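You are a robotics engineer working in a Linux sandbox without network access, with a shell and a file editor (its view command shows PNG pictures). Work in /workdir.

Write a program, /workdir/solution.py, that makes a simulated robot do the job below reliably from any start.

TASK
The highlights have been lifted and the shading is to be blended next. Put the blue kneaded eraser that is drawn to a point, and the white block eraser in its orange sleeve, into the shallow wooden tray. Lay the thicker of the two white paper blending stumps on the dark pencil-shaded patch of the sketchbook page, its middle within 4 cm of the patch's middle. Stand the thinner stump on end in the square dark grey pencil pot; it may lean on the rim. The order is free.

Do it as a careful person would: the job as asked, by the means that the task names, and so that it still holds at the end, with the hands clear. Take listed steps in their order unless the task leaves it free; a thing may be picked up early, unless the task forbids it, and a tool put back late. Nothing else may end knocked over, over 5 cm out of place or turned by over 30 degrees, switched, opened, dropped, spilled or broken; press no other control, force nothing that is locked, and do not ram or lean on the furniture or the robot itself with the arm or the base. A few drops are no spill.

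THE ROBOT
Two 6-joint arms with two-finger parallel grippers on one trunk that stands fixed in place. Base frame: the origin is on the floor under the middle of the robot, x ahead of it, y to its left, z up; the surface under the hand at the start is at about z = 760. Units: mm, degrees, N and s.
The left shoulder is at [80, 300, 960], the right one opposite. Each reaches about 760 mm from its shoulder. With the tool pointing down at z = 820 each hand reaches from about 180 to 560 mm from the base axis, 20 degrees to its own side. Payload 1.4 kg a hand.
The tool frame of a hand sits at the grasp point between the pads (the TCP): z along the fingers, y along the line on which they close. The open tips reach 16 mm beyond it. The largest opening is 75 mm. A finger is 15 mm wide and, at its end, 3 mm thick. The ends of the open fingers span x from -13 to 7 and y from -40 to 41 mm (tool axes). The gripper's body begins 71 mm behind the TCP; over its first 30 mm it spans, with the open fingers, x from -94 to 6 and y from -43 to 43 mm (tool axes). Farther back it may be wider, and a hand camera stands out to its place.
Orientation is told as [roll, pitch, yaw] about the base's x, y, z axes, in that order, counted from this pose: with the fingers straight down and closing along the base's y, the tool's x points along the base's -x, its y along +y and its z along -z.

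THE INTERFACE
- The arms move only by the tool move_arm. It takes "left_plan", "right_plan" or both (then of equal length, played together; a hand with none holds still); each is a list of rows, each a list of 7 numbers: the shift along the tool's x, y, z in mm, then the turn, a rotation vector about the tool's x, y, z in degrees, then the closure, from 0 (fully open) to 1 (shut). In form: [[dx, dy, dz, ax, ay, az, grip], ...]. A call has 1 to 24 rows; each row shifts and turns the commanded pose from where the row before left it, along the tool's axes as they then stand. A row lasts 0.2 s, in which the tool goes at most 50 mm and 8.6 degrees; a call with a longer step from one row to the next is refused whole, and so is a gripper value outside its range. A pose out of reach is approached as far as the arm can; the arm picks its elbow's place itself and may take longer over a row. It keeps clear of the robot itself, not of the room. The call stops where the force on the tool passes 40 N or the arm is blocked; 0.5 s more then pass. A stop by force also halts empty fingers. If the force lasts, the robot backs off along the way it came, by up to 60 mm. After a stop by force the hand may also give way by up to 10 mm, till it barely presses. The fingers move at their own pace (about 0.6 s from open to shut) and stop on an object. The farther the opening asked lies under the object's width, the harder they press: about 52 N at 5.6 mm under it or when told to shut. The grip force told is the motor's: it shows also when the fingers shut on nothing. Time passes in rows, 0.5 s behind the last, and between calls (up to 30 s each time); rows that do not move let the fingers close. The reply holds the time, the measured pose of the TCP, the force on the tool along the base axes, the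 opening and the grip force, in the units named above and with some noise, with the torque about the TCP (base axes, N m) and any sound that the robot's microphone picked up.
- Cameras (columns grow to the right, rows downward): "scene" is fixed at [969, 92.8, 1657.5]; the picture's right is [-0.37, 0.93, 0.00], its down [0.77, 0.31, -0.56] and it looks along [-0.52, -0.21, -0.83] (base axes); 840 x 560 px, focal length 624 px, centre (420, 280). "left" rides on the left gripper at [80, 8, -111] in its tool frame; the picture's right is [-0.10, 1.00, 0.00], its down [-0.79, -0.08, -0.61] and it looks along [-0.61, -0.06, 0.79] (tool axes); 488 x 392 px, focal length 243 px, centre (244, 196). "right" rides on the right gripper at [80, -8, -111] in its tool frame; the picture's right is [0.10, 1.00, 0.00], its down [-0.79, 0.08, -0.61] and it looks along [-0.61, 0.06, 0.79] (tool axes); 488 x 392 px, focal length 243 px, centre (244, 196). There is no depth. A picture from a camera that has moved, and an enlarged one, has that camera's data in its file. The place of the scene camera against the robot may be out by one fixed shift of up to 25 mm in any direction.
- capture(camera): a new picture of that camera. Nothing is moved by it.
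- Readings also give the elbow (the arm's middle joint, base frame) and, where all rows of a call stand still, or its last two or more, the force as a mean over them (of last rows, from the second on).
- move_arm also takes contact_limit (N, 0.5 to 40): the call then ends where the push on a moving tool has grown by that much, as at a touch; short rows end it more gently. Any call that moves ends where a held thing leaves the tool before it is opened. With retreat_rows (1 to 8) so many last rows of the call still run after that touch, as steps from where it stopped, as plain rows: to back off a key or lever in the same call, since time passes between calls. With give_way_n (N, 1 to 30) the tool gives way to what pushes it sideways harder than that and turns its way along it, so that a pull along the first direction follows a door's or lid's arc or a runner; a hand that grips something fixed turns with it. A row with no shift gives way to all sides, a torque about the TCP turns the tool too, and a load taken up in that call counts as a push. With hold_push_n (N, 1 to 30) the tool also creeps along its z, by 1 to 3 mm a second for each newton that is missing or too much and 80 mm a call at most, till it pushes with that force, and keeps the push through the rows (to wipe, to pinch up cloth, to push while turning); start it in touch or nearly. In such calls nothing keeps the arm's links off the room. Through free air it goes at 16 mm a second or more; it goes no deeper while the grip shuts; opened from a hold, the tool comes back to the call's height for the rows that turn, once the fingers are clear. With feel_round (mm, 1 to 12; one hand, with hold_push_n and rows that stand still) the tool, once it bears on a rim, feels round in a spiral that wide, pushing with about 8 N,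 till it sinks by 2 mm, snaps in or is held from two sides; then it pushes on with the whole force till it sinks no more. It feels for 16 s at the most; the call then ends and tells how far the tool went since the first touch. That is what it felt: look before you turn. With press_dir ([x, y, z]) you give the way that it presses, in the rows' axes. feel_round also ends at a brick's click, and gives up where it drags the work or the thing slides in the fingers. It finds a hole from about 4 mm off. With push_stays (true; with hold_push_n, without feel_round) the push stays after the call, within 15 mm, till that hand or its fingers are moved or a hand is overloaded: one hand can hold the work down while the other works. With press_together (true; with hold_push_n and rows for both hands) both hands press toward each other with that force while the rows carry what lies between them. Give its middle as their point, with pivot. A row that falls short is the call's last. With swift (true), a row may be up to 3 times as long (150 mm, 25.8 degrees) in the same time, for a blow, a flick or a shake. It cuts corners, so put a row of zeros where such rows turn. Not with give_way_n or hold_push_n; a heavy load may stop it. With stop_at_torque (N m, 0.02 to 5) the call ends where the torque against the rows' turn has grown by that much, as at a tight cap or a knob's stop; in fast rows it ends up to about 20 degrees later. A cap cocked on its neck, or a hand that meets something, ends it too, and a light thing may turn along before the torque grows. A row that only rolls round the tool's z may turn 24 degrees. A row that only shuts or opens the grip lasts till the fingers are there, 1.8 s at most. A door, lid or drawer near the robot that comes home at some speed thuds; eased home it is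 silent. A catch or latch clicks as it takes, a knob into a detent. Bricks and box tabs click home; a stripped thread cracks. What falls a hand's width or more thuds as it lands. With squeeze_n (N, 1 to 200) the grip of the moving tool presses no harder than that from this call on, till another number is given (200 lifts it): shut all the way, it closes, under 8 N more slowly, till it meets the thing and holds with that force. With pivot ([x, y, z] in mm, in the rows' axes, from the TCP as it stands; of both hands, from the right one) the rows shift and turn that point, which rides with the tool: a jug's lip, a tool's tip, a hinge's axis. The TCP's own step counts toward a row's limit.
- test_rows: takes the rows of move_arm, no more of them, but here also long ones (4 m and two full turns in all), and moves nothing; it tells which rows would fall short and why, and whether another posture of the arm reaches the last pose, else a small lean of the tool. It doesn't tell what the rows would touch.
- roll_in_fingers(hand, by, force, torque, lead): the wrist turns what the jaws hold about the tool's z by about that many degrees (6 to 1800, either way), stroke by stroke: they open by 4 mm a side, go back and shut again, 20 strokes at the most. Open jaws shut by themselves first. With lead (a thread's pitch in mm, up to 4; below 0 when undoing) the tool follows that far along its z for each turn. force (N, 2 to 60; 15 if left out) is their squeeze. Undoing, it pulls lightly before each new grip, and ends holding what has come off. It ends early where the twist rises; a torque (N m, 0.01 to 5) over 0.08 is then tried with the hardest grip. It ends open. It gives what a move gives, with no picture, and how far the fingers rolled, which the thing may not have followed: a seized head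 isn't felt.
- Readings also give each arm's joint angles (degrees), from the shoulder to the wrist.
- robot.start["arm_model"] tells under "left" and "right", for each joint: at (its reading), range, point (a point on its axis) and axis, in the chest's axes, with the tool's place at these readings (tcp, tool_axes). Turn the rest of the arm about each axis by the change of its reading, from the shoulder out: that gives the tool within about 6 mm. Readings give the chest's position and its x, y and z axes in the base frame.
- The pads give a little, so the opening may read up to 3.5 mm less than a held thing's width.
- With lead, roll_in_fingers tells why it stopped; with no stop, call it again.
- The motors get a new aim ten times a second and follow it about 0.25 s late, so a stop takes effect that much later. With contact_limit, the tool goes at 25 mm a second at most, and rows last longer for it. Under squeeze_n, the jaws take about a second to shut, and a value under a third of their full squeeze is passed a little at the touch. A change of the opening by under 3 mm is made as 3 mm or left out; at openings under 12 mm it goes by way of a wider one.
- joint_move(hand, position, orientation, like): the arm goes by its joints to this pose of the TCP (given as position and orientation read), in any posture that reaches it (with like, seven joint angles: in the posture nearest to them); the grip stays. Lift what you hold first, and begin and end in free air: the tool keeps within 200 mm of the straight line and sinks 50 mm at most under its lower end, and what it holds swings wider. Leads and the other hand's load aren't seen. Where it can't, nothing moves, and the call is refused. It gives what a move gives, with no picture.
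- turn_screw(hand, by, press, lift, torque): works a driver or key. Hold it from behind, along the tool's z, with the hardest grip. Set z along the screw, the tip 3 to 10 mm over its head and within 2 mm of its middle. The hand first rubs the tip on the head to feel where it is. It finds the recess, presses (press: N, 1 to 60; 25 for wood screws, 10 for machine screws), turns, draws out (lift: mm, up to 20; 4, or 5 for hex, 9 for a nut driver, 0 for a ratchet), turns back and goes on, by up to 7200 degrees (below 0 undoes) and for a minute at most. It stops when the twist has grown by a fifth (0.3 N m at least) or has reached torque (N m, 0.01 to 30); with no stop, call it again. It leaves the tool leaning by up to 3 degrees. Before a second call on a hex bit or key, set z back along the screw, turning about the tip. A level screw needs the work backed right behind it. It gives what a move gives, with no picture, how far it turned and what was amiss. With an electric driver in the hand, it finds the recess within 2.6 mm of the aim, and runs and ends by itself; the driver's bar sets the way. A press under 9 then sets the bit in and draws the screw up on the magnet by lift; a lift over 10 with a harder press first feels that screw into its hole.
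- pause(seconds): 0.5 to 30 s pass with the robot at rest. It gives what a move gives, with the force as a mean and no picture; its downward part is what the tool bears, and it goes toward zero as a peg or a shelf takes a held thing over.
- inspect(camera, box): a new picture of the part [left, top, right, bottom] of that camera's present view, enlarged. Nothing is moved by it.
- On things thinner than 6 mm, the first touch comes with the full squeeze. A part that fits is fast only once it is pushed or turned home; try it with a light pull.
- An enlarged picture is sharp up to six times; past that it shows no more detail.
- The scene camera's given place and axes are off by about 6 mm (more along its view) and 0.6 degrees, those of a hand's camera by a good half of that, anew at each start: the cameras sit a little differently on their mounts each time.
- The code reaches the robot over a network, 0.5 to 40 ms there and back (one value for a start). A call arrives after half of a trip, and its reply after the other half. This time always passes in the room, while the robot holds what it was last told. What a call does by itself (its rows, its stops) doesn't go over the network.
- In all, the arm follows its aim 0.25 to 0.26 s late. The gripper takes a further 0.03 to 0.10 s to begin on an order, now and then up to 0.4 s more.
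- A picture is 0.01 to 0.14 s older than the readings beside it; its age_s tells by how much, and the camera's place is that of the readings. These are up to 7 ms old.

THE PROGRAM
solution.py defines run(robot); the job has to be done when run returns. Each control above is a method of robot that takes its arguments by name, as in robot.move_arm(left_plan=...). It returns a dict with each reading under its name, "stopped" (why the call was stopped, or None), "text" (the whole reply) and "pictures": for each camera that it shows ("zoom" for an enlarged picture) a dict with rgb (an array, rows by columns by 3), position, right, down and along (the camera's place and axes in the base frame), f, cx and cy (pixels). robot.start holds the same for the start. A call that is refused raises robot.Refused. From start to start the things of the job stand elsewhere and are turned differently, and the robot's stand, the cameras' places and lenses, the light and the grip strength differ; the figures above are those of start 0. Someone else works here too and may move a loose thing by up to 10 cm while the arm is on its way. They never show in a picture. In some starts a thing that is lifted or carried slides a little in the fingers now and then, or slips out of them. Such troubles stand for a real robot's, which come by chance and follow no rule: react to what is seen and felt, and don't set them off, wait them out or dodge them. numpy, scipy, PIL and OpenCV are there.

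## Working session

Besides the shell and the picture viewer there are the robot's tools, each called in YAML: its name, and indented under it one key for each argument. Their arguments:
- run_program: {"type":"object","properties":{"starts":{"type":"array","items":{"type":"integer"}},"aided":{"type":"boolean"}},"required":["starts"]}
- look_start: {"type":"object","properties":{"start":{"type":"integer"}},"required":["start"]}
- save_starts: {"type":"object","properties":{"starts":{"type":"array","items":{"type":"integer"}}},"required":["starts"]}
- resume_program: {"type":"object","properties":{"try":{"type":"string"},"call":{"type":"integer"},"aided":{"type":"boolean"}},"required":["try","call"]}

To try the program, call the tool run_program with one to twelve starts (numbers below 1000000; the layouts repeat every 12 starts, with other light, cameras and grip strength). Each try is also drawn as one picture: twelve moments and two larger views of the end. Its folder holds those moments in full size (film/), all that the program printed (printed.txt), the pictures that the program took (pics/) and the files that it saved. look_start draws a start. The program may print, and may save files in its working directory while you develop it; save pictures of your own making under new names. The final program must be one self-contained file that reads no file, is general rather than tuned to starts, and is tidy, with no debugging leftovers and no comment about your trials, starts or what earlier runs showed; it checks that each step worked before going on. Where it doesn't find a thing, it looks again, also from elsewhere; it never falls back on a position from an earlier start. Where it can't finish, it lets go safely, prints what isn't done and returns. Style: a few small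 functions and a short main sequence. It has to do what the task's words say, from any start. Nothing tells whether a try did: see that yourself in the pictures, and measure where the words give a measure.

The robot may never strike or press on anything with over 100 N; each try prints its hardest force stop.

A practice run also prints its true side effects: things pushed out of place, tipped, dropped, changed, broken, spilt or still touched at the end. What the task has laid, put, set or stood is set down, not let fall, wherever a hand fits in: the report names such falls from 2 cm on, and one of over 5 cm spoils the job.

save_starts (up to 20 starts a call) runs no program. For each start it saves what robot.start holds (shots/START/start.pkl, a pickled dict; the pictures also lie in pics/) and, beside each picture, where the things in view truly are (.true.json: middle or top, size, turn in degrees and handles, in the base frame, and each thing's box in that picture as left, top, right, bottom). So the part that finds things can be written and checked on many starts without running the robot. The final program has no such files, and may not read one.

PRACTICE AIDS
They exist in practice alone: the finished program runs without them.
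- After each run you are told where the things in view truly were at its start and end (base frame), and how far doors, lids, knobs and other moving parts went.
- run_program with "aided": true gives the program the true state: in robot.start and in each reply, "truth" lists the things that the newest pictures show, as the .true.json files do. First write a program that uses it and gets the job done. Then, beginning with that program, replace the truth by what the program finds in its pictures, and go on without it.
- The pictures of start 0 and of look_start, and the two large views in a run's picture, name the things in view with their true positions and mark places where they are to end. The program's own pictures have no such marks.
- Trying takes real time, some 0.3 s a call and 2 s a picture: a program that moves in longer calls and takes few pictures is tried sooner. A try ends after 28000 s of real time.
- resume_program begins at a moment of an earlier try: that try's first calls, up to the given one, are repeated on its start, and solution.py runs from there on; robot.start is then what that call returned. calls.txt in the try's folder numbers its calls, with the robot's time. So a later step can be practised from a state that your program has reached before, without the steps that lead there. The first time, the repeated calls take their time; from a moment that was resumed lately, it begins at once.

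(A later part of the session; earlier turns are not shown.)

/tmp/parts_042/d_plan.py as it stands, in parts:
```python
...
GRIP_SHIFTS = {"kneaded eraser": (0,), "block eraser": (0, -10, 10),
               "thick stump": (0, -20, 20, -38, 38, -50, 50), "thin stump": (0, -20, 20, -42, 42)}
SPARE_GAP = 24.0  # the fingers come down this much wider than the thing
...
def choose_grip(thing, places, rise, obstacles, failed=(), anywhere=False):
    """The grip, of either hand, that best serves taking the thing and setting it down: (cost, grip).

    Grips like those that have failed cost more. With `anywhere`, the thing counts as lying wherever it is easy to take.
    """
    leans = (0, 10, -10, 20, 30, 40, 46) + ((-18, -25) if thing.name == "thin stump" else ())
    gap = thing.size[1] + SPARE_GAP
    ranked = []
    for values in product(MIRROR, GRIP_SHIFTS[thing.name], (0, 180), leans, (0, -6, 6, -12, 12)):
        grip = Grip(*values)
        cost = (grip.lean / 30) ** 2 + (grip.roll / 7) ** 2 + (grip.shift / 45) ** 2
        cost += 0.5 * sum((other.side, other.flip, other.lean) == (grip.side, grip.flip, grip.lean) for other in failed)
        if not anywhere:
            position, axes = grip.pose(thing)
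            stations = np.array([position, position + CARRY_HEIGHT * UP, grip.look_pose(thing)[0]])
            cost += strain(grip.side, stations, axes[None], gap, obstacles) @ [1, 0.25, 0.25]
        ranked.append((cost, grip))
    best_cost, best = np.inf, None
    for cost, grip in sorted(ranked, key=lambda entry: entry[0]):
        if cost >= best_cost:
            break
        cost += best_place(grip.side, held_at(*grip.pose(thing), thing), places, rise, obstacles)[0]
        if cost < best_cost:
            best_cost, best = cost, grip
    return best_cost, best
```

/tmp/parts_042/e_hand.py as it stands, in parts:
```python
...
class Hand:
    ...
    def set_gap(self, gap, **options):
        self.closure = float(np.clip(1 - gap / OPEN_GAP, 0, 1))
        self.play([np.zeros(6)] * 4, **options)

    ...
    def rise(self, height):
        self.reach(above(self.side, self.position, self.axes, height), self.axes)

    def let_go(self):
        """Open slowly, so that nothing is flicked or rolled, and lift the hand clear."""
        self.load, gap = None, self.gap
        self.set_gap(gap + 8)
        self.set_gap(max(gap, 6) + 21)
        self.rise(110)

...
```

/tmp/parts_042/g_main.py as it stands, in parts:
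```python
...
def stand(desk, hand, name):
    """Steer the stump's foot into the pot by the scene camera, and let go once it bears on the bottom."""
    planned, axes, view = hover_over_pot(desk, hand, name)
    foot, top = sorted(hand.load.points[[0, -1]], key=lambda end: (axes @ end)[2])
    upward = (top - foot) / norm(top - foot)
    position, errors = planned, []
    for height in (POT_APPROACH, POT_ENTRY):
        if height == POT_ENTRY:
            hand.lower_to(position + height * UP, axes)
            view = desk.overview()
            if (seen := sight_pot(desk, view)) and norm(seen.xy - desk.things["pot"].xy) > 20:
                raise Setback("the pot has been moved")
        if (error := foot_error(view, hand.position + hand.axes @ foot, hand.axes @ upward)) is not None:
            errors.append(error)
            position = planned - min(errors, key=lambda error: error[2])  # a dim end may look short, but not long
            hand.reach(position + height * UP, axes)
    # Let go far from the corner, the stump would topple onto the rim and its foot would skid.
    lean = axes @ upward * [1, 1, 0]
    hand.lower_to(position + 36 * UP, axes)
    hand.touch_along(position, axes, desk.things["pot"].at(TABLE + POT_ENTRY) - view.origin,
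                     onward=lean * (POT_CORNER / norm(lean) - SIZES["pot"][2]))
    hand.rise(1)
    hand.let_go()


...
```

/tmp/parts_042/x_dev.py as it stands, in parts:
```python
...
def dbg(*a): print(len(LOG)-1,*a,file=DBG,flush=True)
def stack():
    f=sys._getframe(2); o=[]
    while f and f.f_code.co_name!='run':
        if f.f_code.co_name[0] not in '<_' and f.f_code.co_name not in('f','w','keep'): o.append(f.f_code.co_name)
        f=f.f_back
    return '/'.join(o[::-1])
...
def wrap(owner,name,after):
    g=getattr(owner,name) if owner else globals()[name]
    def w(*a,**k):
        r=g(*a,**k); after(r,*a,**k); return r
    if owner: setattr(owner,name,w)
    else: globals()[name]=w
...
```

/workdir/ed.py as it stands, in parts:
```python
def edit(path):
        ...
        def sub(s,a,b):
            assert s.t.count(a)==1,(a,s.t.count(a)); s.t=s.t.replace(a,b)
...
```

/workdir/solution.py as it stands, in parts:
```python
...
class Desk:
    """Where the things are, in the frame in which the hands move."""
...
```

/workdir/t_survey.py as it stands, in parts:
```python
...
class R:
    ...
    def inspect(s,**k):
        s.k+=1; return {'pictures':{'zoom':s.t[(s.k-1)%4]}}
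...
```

View /workdir/v/b.png

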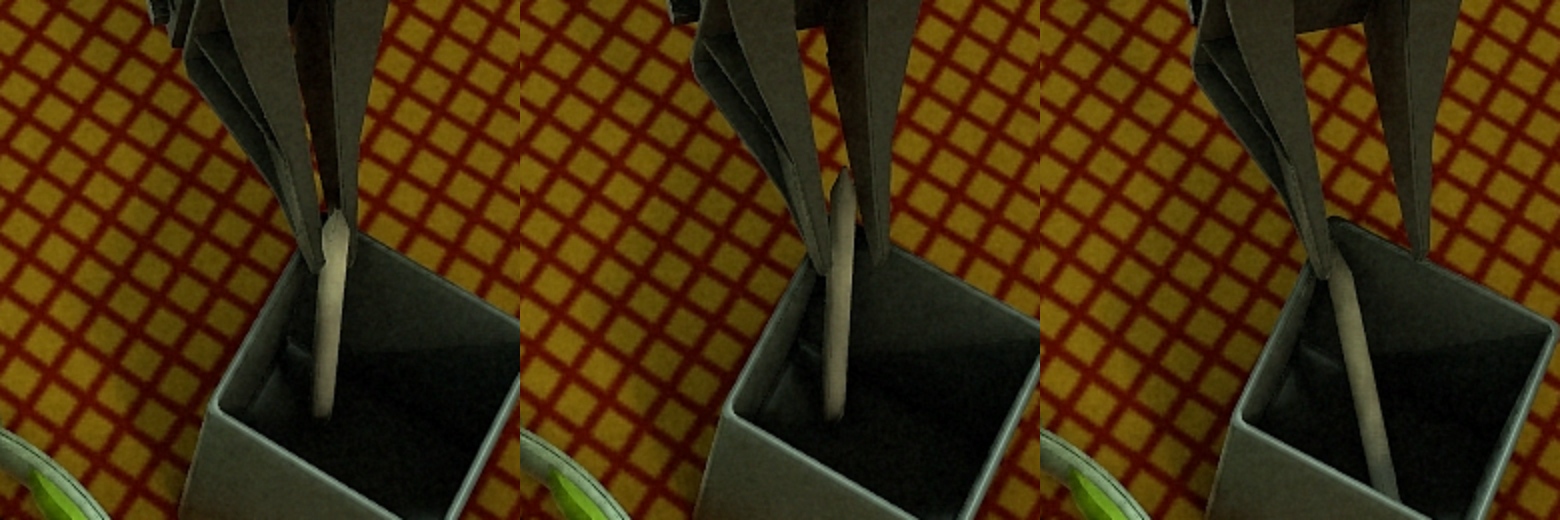

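```bash
cd /workdir && cat > /tmp/e.py <<'EOF'
from ed import edit
with edit('parts/d_plan.py') as e:
    e.sub('"thin stump": (0, -20, 20, -42, 42)}','"thin stump": (0, -20, 20, -48, 48)}')
    e.sub('''        cost = (grip.lean / 30) ** 2 + (grip.roll / 7) ** 2 + (grip.shift / 45) ** 2
''','''        cost = (grip.lean / 30) ** 2 + (grip.roll / 7) ** 2 + (grip.shift / 45) ** 2
''')
with edit('parts/e_hand.py') as e:
    e.sub('''    def let_go(self):
        """Open slowly, so that nothing is flicked or rolled, and lift the hand clear."""
        self.load, gap = None, self.gap
        self.set_gap(gap + 8)
''','''    def let_go(self, lift=0.0):
        """Open slowly, so that nothing is flicked or rolled, and lift the hand clear: by `lift` as soon as the grip is loose."""
        self.load, gap = None, self.gap
        self.set_gap(gap + 8)
        if lift:
            self.rise(lift)
''')
with edit('parts/g_main.py') as e:
    e.sub('''    hand.rise(1)
    hand.let_go()
''','''    hand.rise(1)
    hand.let_go(lift=8)  # fingers that open at the rim would drag the pot
''')
EOF
python -c "import sys; sys.path.insert(0,'.'); exec(open('/tmp/e.py').read())"
cat > parts/x_pot.py <<'EOF'
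# dev only: thin stump alone, with the truth at each stage in the pot
_isdone=Desk.is_done
Desk.is_done=lambda d,n: n!='thin stump' or _isdone(d,n)
def stage(tag):
    def after(r,h,*a,**k):
        if 'stand' in stack():
            T={t['name']:t for t in h.robot.r.inspect(camera='scene',box=[0,0,840,560])['truth']}
            s,p=T.get('thin blending stump'),T.get('pencil pot')
            dbg(' STAGE',tag,a if tag!='touch' else '',round(h.position[2],1),h.gap,s and p and (np.subtract(s['centre'],p['centre'])[:2],s['foot_top_z']),p and (p['centre'][:2],p['yaw']))
    return after
wrap(Hand,'touch_down',stage('touch')); wrap(Hand,'rise',stage('rise')); wrap(Hand,'set_gap',stage('gap'))
EOF
bash build.sh dev; cat parts/x_pot.py >> solution.py
```

```text
1239 solution.py
```

run_program:
  starts: [3023,3017,3000,3001,3002,3003,3016,3018,3019,3020,3009,3022]
  aided: true

```text
start 3023: the program ran to its end; ended at 102 s after 81 calls; force stops 0; side effects: none; picture: runs/044_start3023/film.png
truly, at the start (base frame, mm): pointed kneaded eraser middle [334.0, -95.0, 772.0]; wooden tool tray middle [352.0, 100.0, 769.0], turned 168.0 degrees; white block eraser middle [322.0, 255.0, 766.0], turned -96.0 degrees; thick blending stump middle [410.0, -220.0, 771.0], turned -180.0 degrees; sketchbook middle [449.0, -214.0, 763.0], turned 179.0 degrees; thin blending stump middle [418.0, 259.0, 764.0], turned -67.0 degrees; pencil pot middle [705.0, 109.0, 809.0], turned -42.0 degrees; thin paper sheet middle [505.0, -210.0, 765.0], its own corners [[659.0, -4.0, 764.0], [382.0, 15.0, 765.0], [351.0, -422.0, 765.0], [630.0, -414.0, 765.0]], 100% lying open; phone volume key middle [427.0, -138.0, 771.0], slid to -0.0 (shut 0.0, open 1.0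); phone power key middle [427.0, -110.0, 771.0], slid to -0.0 (shut 0.0, open 1.0); mobile phone middle [466.0, -99.0, 771.0], turned 179.0 degrees; plain wooden pencil middle [674.0, -339.0, 763.0], turned 85.0 degrees; yellow pencil middle [630.0, -498.0, 764.0], turned -108.0 degrees; dark green pencil middle [651.0, -485.0, 764.0], turned -102.0 degrees; clear wrapper middle [733.0, -302.0, 761.0], its own corners [[752.0, -286.0, 760.0], [714.0, -277.0, 760.0], [715.0, -319.0, 761.0], [756.0, -323.0, 762.0]], 100% lying open; sketchbook cover middle [432.0, -644.0, 763.0], turned to 0.0 degrees (shut 180.0, open 0.0)
truly, at the end (base frame, mm): pointed kneaded eraser middle [334.0, -95.0, 772.0]; wooden tool tray middle [352.0, 100.0, 769.0], turned 168.0 degrees; white block eraser middle [322.0, 255.0, 766.0], turned -96.0 degrees; thick blending stump middle [410.0, -220.0, 771.0], turned -180.0 degrees; sketchbook middle [449.0, -214.0, 763.0], turned 179.0 degrees; thin blending stump middle [669.0, 107.0, 826.0], turned 4.0 degrees; pencil pot middle [705.0, 109.0, 809.0], turned -42.0 degrees; sketchbook cover middle [432.0, -644.0, 763.0], turned to 0.0 degrees (shut 180.0, open 0.0)
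truly, parts that move: phone volume key slides from 0 (shut) to 1 (open) mm: -0 at the start, -0 to -0 on the way, -0 at the end; phone power key slides from 0 (shut) to 1 (open) mm: -0 at the start, -0 to -0 on the way, -0 at the end; sketchbook cover turns from 180 (shut) to 0 (open) degrees: 0 at the start, 0 to 0 on the way, 0 at the end; plain ear cup turns from 0 (shut) to 95 (open) degrees: 0 at the start, 0 to 0 on the way, 0 at the end; keyed ear cup turns from 0 (shut) to 95 (open) degrees: 0 at the start, 0 to 0 on the way, 0 at the end; headphones power key slides from 0 (shut) to 1 (open) mm: -0 at the start, -0 to -0 on the way, -0 at the end
Not done: the kneaded eraser is not at the tray.
Not done: the block eraser is not at the tray.
Not done: the thick stump is not at the patch.
The thin stump is at the pot.

start 3017: the program ran to its end; ended at 99 s after 79 calls; force stops 0; side effects: none; picture: runs/044_start3017/film.png
truly, at the start (base frame, mm): pointed kneaded eraser middle [384.0, -145.0, 772.0]; wooden tool tray middle [420.0, 30.0, 769.0], turned -180.0 degrees; white block eraser middle [427.0, 144.0, 766.0], turned -76.0 degrees; thick blending stump middle [460.0, -270.0, 771.0], turned 180.0 degrees; sketchbook middle [499.0, -264.0, 763.0], turned 179.0 degrees; thin blending stump middle [519.0, 163.0, 764.0], turned 57.0 degrees; pencil pot middle [625.0, 118.0, 809.0], turned 105.0 degrees; phone volume key middle [477.0, -188.0, 771.0], slid to -0.0 (shut 0.0, open 1.0); thin paper sheet middle [555.0, -260.0, 765.0], its own corners [[709.0, -54.0, 764.0], [432.0, -35.0, 765.0], [401.0, -472.0, 765.0], [680.0, -464.0, 765.0]], 100% lying open; mobile phone middle [516.0, -149.0, 771.0], turned 179.0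 degrees; yellow pencil middle [680.0, -548.0, 764.0], turned -108.0 degrees; dark green pencil middle [701.0, -535.0, 764.0], turned -102.0 degrees; sketchbook cover middle [482.0, -694.0, 763.0], turned to 0.0 degrees (shut 180.0, open 0.0); keyed ear cup middle [821.0, -172.0, 800.0], turned to 0.0 degrees (shut 0.0, open 95.0)
truly, at the end (base frame, mm): pointed kneaded eraser middle [384.0, -145.0, 772.0]; wooden tool tray middle [420.0, 30.0, 769.0], turned -180.0 degrees; white block eraser middle [427.0, 144.0, 766.0], turned -76.0 degrees; thick blending stump middle [460.0, -270.0, 771.0], turned 180.0 degrees; sketchbook middle [499.0, -264.0, 763.0], turned 179.0 degrees; thin blending stump middle [661.0, 103.0, 825.0], turned 151.0 degrees; pencil pot middle [631.0, 116.0, 809.0], turned 110.0 degrees; sketchbook cover middle [482.0, -694.0, 763.0], turned to 0.0 degrees (shut 180.0, open 0.0)
truly, parts that move: phone volume key slides from 0 (shut) to 1 (open) mm: -0 at the start, -0 to -0 on the way, -0 at the end; sketchbook cover turns from 180 (shut) to 0 (open) degrees: 0 at the start, 0 to 0 on the way, 0 at the end; keyed ear cup turns from 0 (shut) to 95 (open) degrees: 0 at the start, 0 to 0 on the way, 0 at the end; plain ear cup turns from 0 (shut) to 95 (open) degrees: 0 at the start, 0 to 0 on the way, 0 at the end
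Not done: the kneaded eraser is not at the tray.
Not done: the block eraser is not at the tray.
Not done: the thick stump is not at the patch.
The thin stump is at the pot.

start 3000: the program ran to its end; ended at 181 s after 135 calls; force stops 0; side effects: none; picture: runs/044_start3000/film.png
truly, at the start (base frame, mm): pointed kneaded eraser middle [384.0, -195.0, 772.0]; wooden tool tray middle [338.0, 7.0, 769.0], turned -3.0 degrees; white block eraser middle [468.0, 132.0, 766.0], turned -78.0 degrees; thick blending stump middle [460.0, -320.0, 771.0], turned -180.0 degrees; sketchbook middle [499.0, -314.0, 763.0], turned 179.0 degrees; thin blending stump middle [638.0, 151.0, 764.0], turned -36.0 degrees; pencil pot middle [717.0, 5.0, 809.0], turned 10.0 degrees; phone volume key middle [477.0, -238.0, 771.0], slid to -0.0 (shut 0.0, open 1.0); mobile phone middle [516.0, -199.0, 771.0], turned 179.0 degrees; thin paper sheet middle [555.0, -310.0, 765.0], its own corners [[709.0, -104.0, 764.0], [432.0, -85.0, 765.0], [401.0, -522.0, 765.0], [680.0, -514.0, 765.0]], 100% lying open; plain wooden pencil middle [724.0, -439.0, 763.0], turned 85.0 degrees; round kneaded eraser middle [779.0, -396.0, 769.0]; clear wrapper middle [783.0, -402.0, 761.0], its own corners [[802.0, -386.0, 760.0], [764.0, -377.0, 760.0], [765.0, -419.0, 761.0], [806.0, -423.0, 762.0]], 100% lying open; yellow pencil middle [680.0, -598.0, 764.0], turned -108.0 degrees; dark green pencil middle [701.0, -585.0, 764.0], turned -102.0 degrees; keyed ear cup middle [821.0, -222.0, 800.0], turned to 0.0 degrees (shut 0.0, open 95.0)
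truly, at the end (base frame, mm): pointed kneaded eraser middle [384.0, -195.0, 772.0]; wooden tool tray middle [338.0, 7.0, 769.0], turned -3.0 degrees; white block eraser middle [468.0, 132.0, 766.0], turned -78.0 degrees; thick blending stump middle [460.0, -320.0, 771.0], turned -180.0 degrees; sketchbook middle [499.0, -314.0, 763.0], turned 179.0 degrees; thin blending stump middle [687.0, 26.0, 827.0], turned -34.0 degrees; pencil pot middle [717.0, 5.0, 809.0], turned 10.0 degrees; pencil shaving middle [315.0, -473.0, 761.0], turned -180.0 degrees; sketchbook cover middle [482.0, -744.0, 763.0], turned to 0.0 degrees (shut 180.0, open 0.0)
truly, parts that move: phone volume key slides from 0 (shut) to 1 (open) mm: -0 at the start, -0 to -0 on the way, -0 at the end; keyed ear cup turns from 0 (shut) to 95 (open) degrees: 0 at the start, 0 to 0 on the way, 0 at the end; sketchbook cover turns from 180 (shut) to 0 (open) degrees: 0 at the start, 0 to 0 on the way, 0 at the end; plain ear cup turns from 0 (shut) to 95 (open) degrees: 0 at the start, 0 to 0 on the way, 0 at the end; headphones power key slides from 0 (shut) to 1 (open) mm: -0 at the start, -0 to -0 on the way, -0 at the end
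Not done: the kneaded eraser is not at the tray.
Not done: the block eraser is not at the tray.
Not done: the thick stump is not at the patch.
The thin stump is at the pot.

start 3001: the program ran to its end; ended at 97 s after 77 calls; force stops 0; side effects: none; picture: runs/044_start3001/film.png
truly, at the start (base frame, mm): pointed kneaded eraser middle [384.0, -195.0, 772.0]; wooden tool tray middle [387.0, 6.0, 769.0], turned -160.0 degrees; white block eraser middle [440.0, 185.0, 766.0], turned -153.0 degrees; thick blending stump middle [460.0, -320.0, 771.0], turned -180.0 degrees; sketchbook middle [499.0, -314.0, 763.0], turned 179.0 degrees; thin blending stump middle [420.0, 240.0, 764.0], turned 8.0 degrees; pencil pot middle [584.0, 50.0, 809.0], turned 125.0 degrees; phone volume key middle [477.0, -238.0, 771.0], slid to -0.0 (shut 0.0, open 1.0); mobile phone middle [516.0, -199.0, 771.0], turned 179.0 degrees; thin paper sheet middle [555.0, -310.0, 765.0], its own corners [[709.0, -104.0, 764.0], [432.0, -85.0, 765.0], [401.0, -522.0, 765.0], [680.0, -514.0, 765.0]], 100% lying open; plain wooden pencil middle [724.0, -439.0, 763.0], turned 85.0 degrees; round kneaded eraser middle [779.0, -396.0, 769.0]; clear wrapper middle [783.0, -402.0, 761.0], its own corners [[802.0, -386.0, 760.0], [764.0, -377.0, 760.0], [765.0, -419.0, 761.0], [806.0, -423.0, 762.0]], 100% lying open; yellow pencil middle [680.0, -598.0, 764.0], turned -108.0 degrees; dark green pencil middle [701.0, -585.0, 764.0], turned -102.0 degrees; keyed ear cup middle [821.0, -222.0, 800.0], turned to 0.0 degrees (shut 0.0, open 95.0)
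truly, at the end (base frame, mm): pointed kneaded eraser middle [384.0, -195.0, 772.0]; wooden tool tray middle [387.0, 6.0, 769.0], turned -160.0 degrees; white block eraser middle [440.0, 185.0, 766.0], turned -153.0 degrees; thick blending stump middle [460.0, -320.0, 771.0], turned -180.0 degrees; sketchbook middle [499.0, -314.0, 763.0], turned 179.0 degrees; thin blending stump middle [619.0, 45.0, 826.0], turned -12.0 degrees; pencil pot middle [584.0, 50.0, 809.0], turned 125.0 degrees; pencil shaving middle [315.0, -473.0, 761.0], turned -180.0 degrees; sketchbook cover middle [482.0, -744.0, 763.0], turned to 0.0 degrees (shut 180.0, open 0.0)
truly, parts that move: phone volume key slides from 0 (shut) to 1 (open) mm: -0 at the start, -0 to -0 on the way, -0 at the end; keyed ear cup turns from 0 (shut) to 95 (open) degrees: 0 at the start, 0 to 0 on the way, 0 at the end; sketchbook cover turns from 180 (shut) to 0 (open) degrees: 0 at the start, 0 to 0 on the way, 0 at the end; plain ear cup turns from 0 (shut) to 95 (open) degrees: 0 at the start, 0 to 0 on the way, 0 at the end; headphones power key slides from 0 (shut) to 1 (open) mm: -0 at the start, -0 to -0 on the way, -0 at the end
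Not done: the kneaded eraser is not at the tray.
Not done: the block eraser is not at the tray.
Not done: the thick stump is not at the patch.
The thin stump is at the pot.

start 3002: the program ran to its end; ended at 114 s after 90 calls; force stops 0; side effects: none; picture: runs/044_start3002/film.png
truly, at the start (base frame, mm): pointed kneaded eraser middle [334.0, -195.0, 772.0]; wooden tool tray middle [361.0, 20.0, 769.0], turned 177.0 degrees; white block eraser middle [393.0, 166.0, 766.0], turned -122.0 degrees; thick blending stump middle [410.0, -320.0, 771.0], turned -180.0 degrees; sketchbook middle [449.0, -314.0, 763.0], turned 179.0 degrees; thin blending stump middle [525.0, 109.0, 764.0], turned 10.0 degrees; pencil pot middle [557.0, 22.0, 809.0], turned -121.0 degrees; phone volume key middle [427.0, -238.0, 771.0], slid to -0.0 (shut 0.0, open 1.0); phone power key middle [427.0, -210.0, 771.0], slid to -0.0 (shut 0.0, open 1.0); thin paper sheet middle [505.0, -310.0, 765.0], its own corners [[659.0, -104.0, 764.0], [382.0, -85.0, 765.0], [351.0, -522.0, 765.0], [630.0, -514.0, 765.0]], 100% lying open; mobile phone middle [466.0, -199.0, 771.0], turned 179.0 degrees; plain wooden pencil middle [674.0, -439.0, 763.0], turned 85.0 degrees; clear wrapper middle [733.0, -402.0, 761.0], its own corners [[752.0, -386.0, 760.0], [714.0, -377.0, 760.0], [715.0, -419.0, 761.0], [756.0, -423.0, 762.0]], 100% lying open; keyed ear cup middle [771.0, -222.0, 800.0], turned to 0.0 degrees (shut 0.0, open 95.0); yellow pencil middle [630.0, -598.0, 764.0], turned -108.0 degrees; dark green pencil middle [651.0, -585.0, 764.0], turned -102.0 degrees
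truly, at the end (base frame, mm): pointed kneaded eraser middle [334.0, -195.0, 772.0]; wooden tool tray middle [361.0, 20.0, 769.0], turned 177.0 degrees; white block eraser middle [393.0, 166.0, 766.0], turned -122.0 degrees; thick blending stump middle [410.0, -320.0, 771.0], turned -180.0 degrees; sketchbook middle [449.0, -314.0, 763.0], turned 179.0 degrees; thin blending stump middle [531.0, 10.0, 826.0], turned 12.0 degrees; pencil pot middle [566.0, 17.0, 809.0], turned -124.0 degrees; sketchbook cover middle [432.0, -744.0, 763.0], turned to 0.0 degrees (shut 180.0, open 0.0)
truly, parts that move: phone volume key slides from 0 (shut) to 1 (open) mm: -0 at the start, -0 to -0 on the way, -0 at the end; phone power key slides from 0 (shut) to 1 (open) mm: -0 at the start, -0 to -0 on the way, -0 at the end; keyed ear cup turns from 0 (shut) to 95 (open) degrees: 0 at the start, 0 to 0 on the way, 0 at the end; sketchbook cover turns from 180 (shut) to 0 (open) degrees: 0 at the start, 0 to 0 on the way, 0 at the end; plain ear cup turns from 0 (shut) to 95 (open) degrees: 0 at the start, 0 to 0 on the way, 0 at the end
Not done: the kneaded eraser is not at the tray.
Not done: the block eraser is not at the tray.
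Not done: the thick stump is not at the patch.
The thin stump is at the pot.

start 3003: the program ran to its end; ended at 96 s after 78 calls; force stops 0; side effects: none; picture: runs/044_start3003/film.png
truly, at the start (base frame, mm): pointed kneaded eraser middle [384.0, -145.0, 772.0]; wooden tool tray middle [370.0, 74.0, 769.0], turned -37.0 degrees; white block eraser middle [428.0, 275.0, 766.0], turned 58.0 degrees; thick blending stump middle [460.0, -270.0, 771.0], turned -180.0 degrees; sketchbook middle [499.0, -264.0, 763.0], turned 179.0 degrees; thin blending stump middle [519.0, 221.0, 764.0], turned -73.0 degrees; pencil pot middle [628.0, 69.0, 809.0], turned -22.0 degrees; phone volume key middle [477.0, -188.0, 771.0], slid to -0.0 (shut 0.0, open 1.0); thin paper sheet middle [555.0, -260.0, 765.0], its own corners [[709.0, -54.0, 764.0], [432.0, -35.0, 765.0], [401.0, -472.0, 765.0], [680.0, -464.0, 765.0]], 100% lying open; mobile phone middle [516.0, -149.0, 771.0], turned 179.0 degrees; yellow pencil middle [680.0, -548.0, 764.0], turned -108.0 degrees; dark green pencil middle [701.0, -535.0, 764.0], turned -102.0 degrees; sketchbook cover middle [482.0, -694.0, 763.0], turned to 0.0 degrees (shut 180.0, open 0.0)
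truly, at the end (base frame, mm): pointed kneaded eraser middle [384.0, -145.0, 772.0]; wooden tool tray middle [370.0, 74.0, 769.0], turned -37.0 degrees; white block eraser middle [428.0, 275.0, 766.0], turned 58.0 degrees; thick blending stump middle [460.0, -270.0, 771.0], turned -180.0 degrees; sketchbook middle [499.0, -264.0, 763.0], turned 179.0 degrees; thin blending stump middle [664.0, 83.0, 828.0], turned -155.0 degrees; pencil pot middle [628.0, 69.0, 809.0], turned -23.0 degrees; sketchbook cover middle [482.0, -694.0, 763.0], turned to 0.0 degrees (shut 180.0, open 0.0)
truly, parts that move: phone volume key slides from 0 (shut) to 1 (open) mm: -0 at the start, -0 to -0 on the way, -0 at the end; sketchbook cover turns from 180 (shut) to 0 (open) degrees: 0 at the start, 0 to 0 on the way, 0 at the end; plain ear cup turns from 0 (shut) to 95 (open) degrees: 0 at the start, 0 to 0 on the way, 0 at the end; keyed ear cup turns from 0 (shut) to 95 (open) degrees: 0 at the start, 0 to 0 on the way, 0 at the end
Not done: the kneaded eraser is not at the tray.
Not done: the block eraser is not at the tray.
Not done: the thick stump is not at the patch.
The thin stump is at the pot.

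start 3016: the program ran to its end; ended at 109 s after 82 calls; force stops 0; side effects: none; picture: runs/044_start3016/film.png
truly, at the start (base frame, mm): pointed kneaded eraser middle [613.0, 102.0, 773.0]; wooden tool tray middle [462.0, -117.0, 769.0], turned 82.0 degrees; white block eraser middle [330.0, -84.0, 766.0], turned -16.0 degrees; thick blending stump middle [685.0, -25.0, 771.0], turned 178.0 degrees; sketchbook middle [724.0, -20.0, 763.0], turned 177.0 degrees; thin blending stump middle [223.0, -17.0, 764.0], turned 106.0 degrees; pencil pot middle [439.0, 175.0, 809.0], turned -91.0 degrees; plain ear cup middle [580.0, 299.0, 801.0], turned to 0.0 degrees (shut 0.0, open 95.0); folding headphones middle [618.0, 312.0, 784.0], turned -90.0 degrees; white eraser chip middle [616.0, 252.0, 762.0], turned -90.0 degrees; keyed ear cup middle [672.0, 321.0, 800.0], turned to 0.0 degrees (shut 0.0, open 95.0); sketchbook cover middle [693.0, -450.0, 755.0], turned to -2.0 degrees (shut 180.0, open 0.0); mobile phone middle [745.0, 94.0, 771.0], turned 177.0 degrees; eraser case lid middle [697.0, 580.0, 787.0], turned to -0.0 degrees (shut 0.0, open 120.0); eraser case middle [700.0, 580.0, 773.0], turned -90.0 degrees
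truly, at the end (base frame, mm): pointed kneaded eraser middle [613.0, 102.0, 773.0]; wooden tool tray middle [462.0, -117.0, 769.0], turned 82.0 degrees; white block eraser middle [330.0, -84.0, 766.0], turned -16.0 degrees; thick blending stump middle [685.0, -25.0, 771.0], turned 178.0 degrees; sketchbook middle [724.0, -20.0, 763.0], turned 177.0 degrees; thin blending stump middle [464.0, 149.0, 827.0], turned 135.0 degrees; pencil pot middle [439.0, 175.0, 809.0], turned -91.0 degrees
truly, parts that move: plain ear cup turns from 0 (shut) to 95 (open) degrees: 0 at the start, 0 to 0 on the way, 0 at the end; keyed ear cup turns from 0 (shut) to 95 (open) degrees: 0 at the start, 0 to 0 on the way, 0 at the end; sketchbook cover turns from 180 (shut) to 0 (open) degrees: -2 at the start, -2 to -2 on the way, -2 at the end; eraser case lid turns from 0 (shut) to 120 (open) degrees: -0 at the start, -0 to -0 on the way, -0 at the end; headphones power key slides from 0 (shut) to 1 (open) mm: -0 at the start, -0 to -0 on the way, -0 at the end
Not done: the kneaded eraser is not at the tray.
Not done: the block eraser is not at the tray.
Not done: the thick stump is not at the patch.
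The thin stump is at the pot.

start 3018: the program ran to its end; ended at 101 s after 82 calls; force stops 0; side effects: none; picture: runs/044_start3018/film.png
truly, at the start (base frame, mm): pointed kneaded eraser middle [384.0, -145.0, 772.0]; wooden tool tray middle [404.0, 52.0, 769.0], turned 176.0 degrees; white block eraser middle [443.0, 251.0, 766.0], turned -96.0 degrees; thick blending stump middle [460.0, -270.0, 771.0], turned -180.0 degrees; sketchbook middle [499.0, -264.0, 763.0], turned 179.0 degrees; thin blending stump middle [530.0, 212.0, 764.0], turned -88.0 degrees; pencil pot middle [594.0, 79.0, 809.0], turned 168.0 degrees; phone volume key middle [477.0, -188.0, 771.0], slid to -0.0 (shut 0.0, open 1.0); thin paper sheet middle [555.0, -260.0, 765.0], its own corners [[709.0, -54.0, 764.0], [432.0, -35.0, 765.0], [401.0, -472.0, 765.0], [680.0, -464.0, 765.0]], 100% lying open; mobile phone middle [516.0, -149.0, 771.0], turned 179.0 degrees; plain wooden pencil middle [724.0, -389.0, 763.0], turned 85.0 degrees; yellow pencil middle [680.0, -548.0, 764.0], turned -108.0 degrees; dark green pencil middle [701.0, -535.0, 764.0], turned -102.0 degrees; sketchbook cover middle [482.0, -694.0, 763.0], turned to 0.0 degrees (shut 180.0, open 0.0)
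truly, at the end (base frame, mm): pointed kneaded eraser middle [384.0, -145.0, 772.0]; wooden tool tray middle [404.0, 52.0, 769.0], turned 176.0 degrees; white block eraser middle [443.0, 251.0, 766.0], turned -96.0 degrees; thick blending stump middle [460.0, -270.0, 771.0], turned -180.0 degrees; sketchbook middle [499.0, -264.0, 763.0], turned 179.0 degrees; thin blending stump middle [625.0, 99.0, 827.0], turned -147.0 degrees; pencil pot middle [594.0, 79.0, 809.0], turned 168.0 degrees; sketchbook cover middle [482.0, -694.0, 763.0], turned to 0.0 degrees (shut 180.0, open 0.0)
truly, parts that move: phone volume key slides from 0 (shut) to 1 (open) mm: -0 at the start, -0 to -0 on the way, -0 at the end; sketchbook cover turns from 180 (shut) to 0 (open) degrees: 0 at the start, 0 to 0 on the way, 0 at the end; plain ear cup turns from 0 (shut) to 95 (open) degrees: 0 at the start, 0 to 0 on the way, 0 at the end
Not done: the kneaded eraser is not at the tray.
Not done: the block eraser is not at the tray.
Not done: the thick stump is not at the patch.
The thin stump is at the pot.

start 3019: the program ran to its end; ended at 179 s after 121 calls; force stops 0; side effects: none; picture: runs/044_start3019/film.png
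truly, at the start (base frame, mm): pointed kneaded eraser middle [384.0, -195.0, 772.0]; wooden tool tray middle [365.0, 71.0, 769.0], turned 13.0 degrees; white block eraser middle [483.0, 194.0, 766.0], turned -166.0 degrees; thick blending stump middle [460.0, -320.0, 771.0], turned -180.0 degrees; sketchbook middle [499.0, -314.0, 763.0], turned 179.0 degrees; thin blending stump middle [599.0, 174.0, 764.0], turned 132.0 degrees; pencil pot middle [626.0, 11.0, 809.0], turned -176.0 degrees; phone volume key middle [477.0, -238.0, 771.0], slid to -0.0 (shut 0.0, open 1.0); mobile phone middle [516.0, -199.0, 771.0], turned 179.0 degrees; thin paper sheet middle [555.0, -310.0, 765.0], its own corners [[709.0, -104.0, 764.0], [432.0, -85.0, 765.0], [401.0, -522.0, 765.0], [680.0, -514.0, 765.0]], 100% lying open; plain wooden pencil middle [724.0, -439.0, 763.0], turned 85.0 degrees; round kneaded eraser middle [779.0, -396.0, 769.0]; clear wrapper middle [783.0, -402.0, 761.0], its own corners [[802.0, -386.0, 760.0], [764.0, -377.0, 760.0], [765.0, -419.0, 761.0], [806.0, -423.0, 762.0]], 100% lying open; yellow pencil middle [680.0, -598.0, 764.0], turned -108.0 degrees; headphones power key middle [811.0, -202.0, 831.0], slid to -0.0 (shut 0.0, open 1.0); dark green pencil middle [701.0, -585.0, 764.0], turned -102.0 degrees
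truly, at the end (base frame, mm): pointed kneaded eraser middle [384.0, -195.0, 772.0]; wooden tool tray middle [365.0, 71.0, 769.0], turned 13.0 degrees; white block eraser middle [483.0, 194.0, 766.0], turned -166.0 degrees; thick blending stump middle [460.0, -320.0, 771.0], turned -180.0 degrees; sketchbook middle [499.0, -314.0, 763.0], turned 179.0 degrees; thin blending stump middle [652.0, 38.0, 827.0], turned -125.0 degrees; pencil pot middle [627.0, 12.0, 809.0], turned -177.0 degrees; sketchbook cover middle [482.0, -744.0, 763.0], turned to 0.0 degrees (shut 180.0, open 0.0)
truly, parts that move: phone volume key slides from 0 (shut) to 1 (open) mm: -0 at the start, -0 to -0 on the way, -0 at the end; headphones power key slides from 0 (shut) to 1 (open) mm: -0 at the start, -0 to -0 on the way, -0 at the end; sketchbook cover turns from 180 (shut) to 0 (open) degrees: 0 at the start, 0 to 0 on the way, 0 at the end; plain ear cup turns from 0 (shut) to 95 (open) degrees: 0 at the start, 0 to 0 on the way, 0 at the end; keyed ear cup turns from 0 (shut) to 95 (open) degrees: 0 at the start, 0 to 0 on the way, 0 at the end; phone power key slides from 0 (shut) to 1 (open) mm: -0 at the start, -0 to -0 on the way, -0 at the end
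Not done: the kneaded eraser is not at the tray.
Not done: the block eraser is not at the tray.
Not done: the thick stump is not at the patch.
The thin stump is at the pot.

start 3020: the program ran to its end; ended at 174 s after 121 calls; force stops 0; side effects: none; picture: runs/044_start3020/film.png
truly, at the start (base frame, mm): pointed kneaded eraser middle [384.0, -145.0, 772.0]; wooden tool tray middle [355.0, 65.0, 769.0], turned 11.0 degrees; white block eraser middle [382.0, 234.0, 766.0], turned -79.0 degrees; thick blending stump middle [460.0, -270.0, 771.0], turned -180.0 degrees; sketchbook middle [499.0, -264.0, 763.0], turned 179.0 degrees; thin blending stump middle [572.0, 232.0, 764.0], turned -163.0 degrees; pencil pot middle [724.0, 71.0, 809.0], turned -84.0 degrees; phone volume key middle [477.0, -188.0, 771.0], slid to -0.0 (shut 0.0, open 1.0); thin paper sheet middle [555.0, -260.0, 765.0], its own corners [[709.0, -54.0, 764.0], [432.0, -35.0, 765.0], [401.0, -472.0, 765.0], [680.0, -464.0, 765.0]], 100% lying open; mobile phone middle [516.0, -149.0, 771.0], turned 179.0 degrees; plain wooden pencil middle [724.0, -389.0, 763.0], turned 85.0 degrees; yellow pencil middle [680.0, -548.0, 764.0], turned -108.0 degrees; dark green pencil middle [701.0, -535.0, 764.0], turned -102.0 degrees; round kneaded eraser middle [779.0, -346.0, 769.0]; clear wrapper middle [783.0, -352.0, 761.0], its own corners [[802.0, -336.0, 760.0], [764.0, -327.0, 760.0], [765.0, -369.0, 761.0], [806.0, -373.0, 762.0]], 100% lying open; sketchbook cover middle [482.0, -694.0, 763.0], turned to 0.0 degrees (shut 180.0, open 0.0)
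truly, at the end (base frame, mm): pointed kneaded eraser middle [384.0, -145.0, 772.0]; wooden tool tray middle [355.0, 65.0, 769.0], turned 11.0 degrees; white block eraser middle [382.0, 234.0, 766.0], turned -79.0 degrees; thick blending stump middle [460.0, -270.0, 771.0], turned -180.0 degrees; sketchbook middle [499.0, -264.0, 763.0], turned 179.0 degrees; thin blending stump middle [754.0, 99.0, 827.0], turned -128.0 degrees; pencil pot middle [729.0, 73.0, 809.0], turned -88.0 degrees; sketchbook cover middle [482.0, -694.0, 763.0], turned to 0.0 degrees (shut 180.0, open 0.0)
truly, parts that move: phone volume key slides from 0 (shut) to 1 (open) mm: -0 at the start, -0 to -0 on the way, -0 at the end; sketchbook cover turns from 180 (shut) to 0 (open) degrees: 0 at the start, 0 to 0 on the way, 0 at the end; plain ear cup turns from 0 (shut) to 95 (open) degrees: 0 at the start, 0 to 0 on the way, 0 at the end; keyed ear cup turns from 0 (shut) to 95 (open) degrees: 0 at the start, 0 to 0 on the way, 0 at the end; headphones power key slides from 0 (shut) to 1 (open) mm: -0 at the start, -0 to -0 on the way, -0 at the end
Not done: the kneaded eraser is not at the tray.
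Not done: the block eraser is not at the tray.
Not done: the thick stump is not at the patch.
The thin stump is at the pot.

start 3009: the program ran to its end; ended at 629 s after 253 calls; force stops 0; side effects: none; picture: runs/044_start3009/film.png
truly, at the start (base frame, mm): pointed kneaded eraser middle [536.0, -127.0, 772.0]; wooden tool tray middle [333.0, 16.0, 769.0], turned -13.0 degrees; white block eraser middle [415.0, 188.0, 766.0], turned 78.0 degrees; thick blending stump middle [417.0, -211.0, 771.0], turned 94.0 degrees; sketchbook middle [426.0, -249.0, 763.0], turned 93.0 degrees; thin blending stump middle [495.0, 172.0, 764.0], turned 120.0 degrees; pencil pot middle [688.0, 51.0, 809.0], turned -178.0 degrees; thin paper sheet middle [433.0, -306.0, 765.0], its own corners [[649.0, -444.0, 764.0], [649.0, -167.0, 765.0], [211.0, -167.0, 765.0], [239.0, -444.0, 765.0]], 100% lying open; phone volume key middle [500.0, -222.0, 771.0], slid to -0.0 (shut 0.0, open 1.0); mobile phone middle [542.0, -259.0, 771.0], turned 93.0 degrees; plain wooden pencil middle [674.0, -439.0, 763.0], turned 85.0 degrees; round kneaded eraser middle [729.0, -396.0, 769.0]; clear wrapper middle [733.0, -402.0, 761.0], its own corners [[752.0, -386.0, 760.0], [714.0, -377.0, 760.0], [715.0, -419.0, 761.0], [756.0, -423.0, 762.0]], 100% lying open; headphones power key middle [761.0, -202.0, 831.0], slid to -0.0 (shut 0.0, open 1.0); keyed ear cup middle [771.0, -222.0, 800.0], turned to 0.0 degrees (shut 0.0, open 95.0); yellow pencil middle [630.0, -598.0, 764.0], turned -108.0 degrees
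truly, at the end (base frame, mm): pointed kneaded eraser middle [536.0, -127.0, 772.0]; wooden tool tray middle [333.0, 16.0, 769.0], turned -13.0 degrees; white block eraser middle [415.0, 188.0, 766.0], turned 78.0 degrees; thick blending stump middle [417.0, -211.0, 771.0], turned 94.0 degrees; sketchbook middle [426.0, -250.0, 763.0], turned 93.0 degrees; thin blending stump middle [687.0, 64.0, 813.0], turned -30.0 degrees; pencil pot middle [688.0, 51.0, 809.0], turned -178.0 degrees; thin paper sheet middle [433.0, -306.0, 765.0], its own corners [[649.0, -445.0, 764.0], [649.0, -167.0, 765.0], [211.0, -167.0, 765.0], [239.0, -445.0, 765.0]], 100% lying open
truly, parts that move: phone volume key slides from 0 (shut) to 1 (open) mm: -0 at the start, -0 to -0 on the way, -0 at the end; headphones power key slides from 0 (shut) to 1 (open) mm: -0 at the start, -0 to -0 on the way, -0 at the end; keyed ear cup turns from 0 (shut) to 95 (open) degrees: 0 at the start, 0 to 0 on the way, 0 at the end; plain ear cup turns from 0 (shut) to 95 (open) degrees: 0 at the start, 0 to 0 on the way, 0 at the end; phone power key slides from 0 (shut) to 1 (open) mm: -0 at the start, -0 to -0 on the way, -0 at the end; sketchbook cover turns from 180 (shut) to 0 (open) degrees: -2 at the start, -2 to -2 on the way, -2 at the end
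Setback with the thin stump: the fingers did not close on the thin stump
Setback with the thin stump: neither hand can take the thin stump there
Setback with the thin stump: neither hand can take the thin stump there
Setback with the thin stump: neither hand can take the thin stump there
Setback with the thin stump: neither hand can take the thin stump there
Setback with the thin stump: neither hand can take the thin stump there
Setback with the thin stump: neither hand can take the thin stump there
Setback with the thin stump: neither hand can take the thin stump there
Setback with the thin stump: neither hand can take the thin stump there
Not done: the kneaded eraser is not at the tray.
Not done: the block eraser is not at the tray.
Not done: the thick stump is not at the patch.
Not done: the thin stump is not at the pot.

start 3022: the program ran to its end; ended at 101 s after 78 calls; force stops 0; side effects: none; picture: runs/044_start3022/film.png
truly, at the start (base frame, mm): pointed kneaded eraser middle [384.0, -95.0, 772.0]; wooden tool tray middle [436.0, 92.0, 769.0], turned 1.0 degrees; white block eraser middle [392.0, 249.0, 766.0], turned 127.0 degrees; thick blending stump middle [460.0, -220.0, 771.0], turned -180.0 degrees; sketchbook middle [499.0, -214.0, 763.0], turned 179.0 degrees; thin blending stump middle [471.0, 248.0, 764.0], turned 66.0 degrees; pencil pot middle [683.0, 173.0, 809.0], turned -69.0 degrees; pencil shaving middle [315.0, -373.0, 761.0], turned -180.0 degrees; phone volume key middle [477.0, -138.0, 771.0], slid to -0.0 (shut 0.0, open 1.0); thin paper sheet middle [555.0, -210.0, 765.0], its own corners [[709.0, -4.0, 764.0], [432.0, 15.0, 765.0], [401.0, -422.0, 765.0], [680.0, -414.0, 765.0]], 100% lying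 open; phone power key middle [477.0, -110.0, 771.0], slid to -0.0 (shut 0.0, open 1.0); mobile phone middle [516.0, -99.0, 771.0], turned 179.0 degrees; plain wooden pencil middle [724.0, -339.0, 763.0], turned 85.0 degrees; yellow pencil middle [680.0, -498.0, 764.0], turned -108.0 degrees; dark green pencil middle [701.0, -485.0, 764.0], turned -102.0 degrees; sketchbook cover middle [482.0, -644.0, 763.0], turned to 0.0 degrees (shut 180.0, open 0.0)
truly, at the end (base frame, mm): pointed kneaded eraser middle [384.0, -95.0, 772.0]; wooden tool tray middle [436.0, 92.0, 769.0], turned 1.0 degrees; white block eraser middle [392.0, 249.0, 766.0], turned 127.0 degrees; thick blending stump middle [460.0, -220.0, 771.0], turned -180.0 degrees; sketchbook middle [499.0, -214.0, 763.0], turned 179.0 degrees; thin blending stump middle [719.0, 158.0, 827.0], turned -22.0 degrees; pencil pot middle [685.0, 172.0, 809.0], turned -68.0 degrees; sketchbook cover middle [482.0, -644.0, 763.0], turned to 0.0 degrees (shut 180.0, open 0.0)
truly, parts that move: phone volume key slides from 0 (shut) to 1 (open) mm: -0 at the start, -0 to -0 on the way, -0 at the end; phone power key slides from 0 (shut) to 1 (open) mm: -0 at the start, -0 to -0 on the way, -0 at the end; sketchbook cover turns from 180 (shut) to 0 (open) degrees: 0 at the start, 0 to 0 on the way, 0 at the end; plain ear cup turns from 0 (shut) to 95 (open) degrees: 0 at the start, 0 to 0 on the way, 0 at the end; keyed ear cup turns from 0 (shut) to 95 (open) degrees: 0 at the start, 0 to 0 on the way, 0 at the end; headphones power key slides from 0 (shut) to 1 (open) mm: -0 at the start, -0 to -0 on the way, -0 at the end
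Not done: the kneaded eraser is not at the tray.
Not done: the block eraser is not at the tray.
Not done: the thick stump is not at the patch.
The thin stump is at the pot.
```

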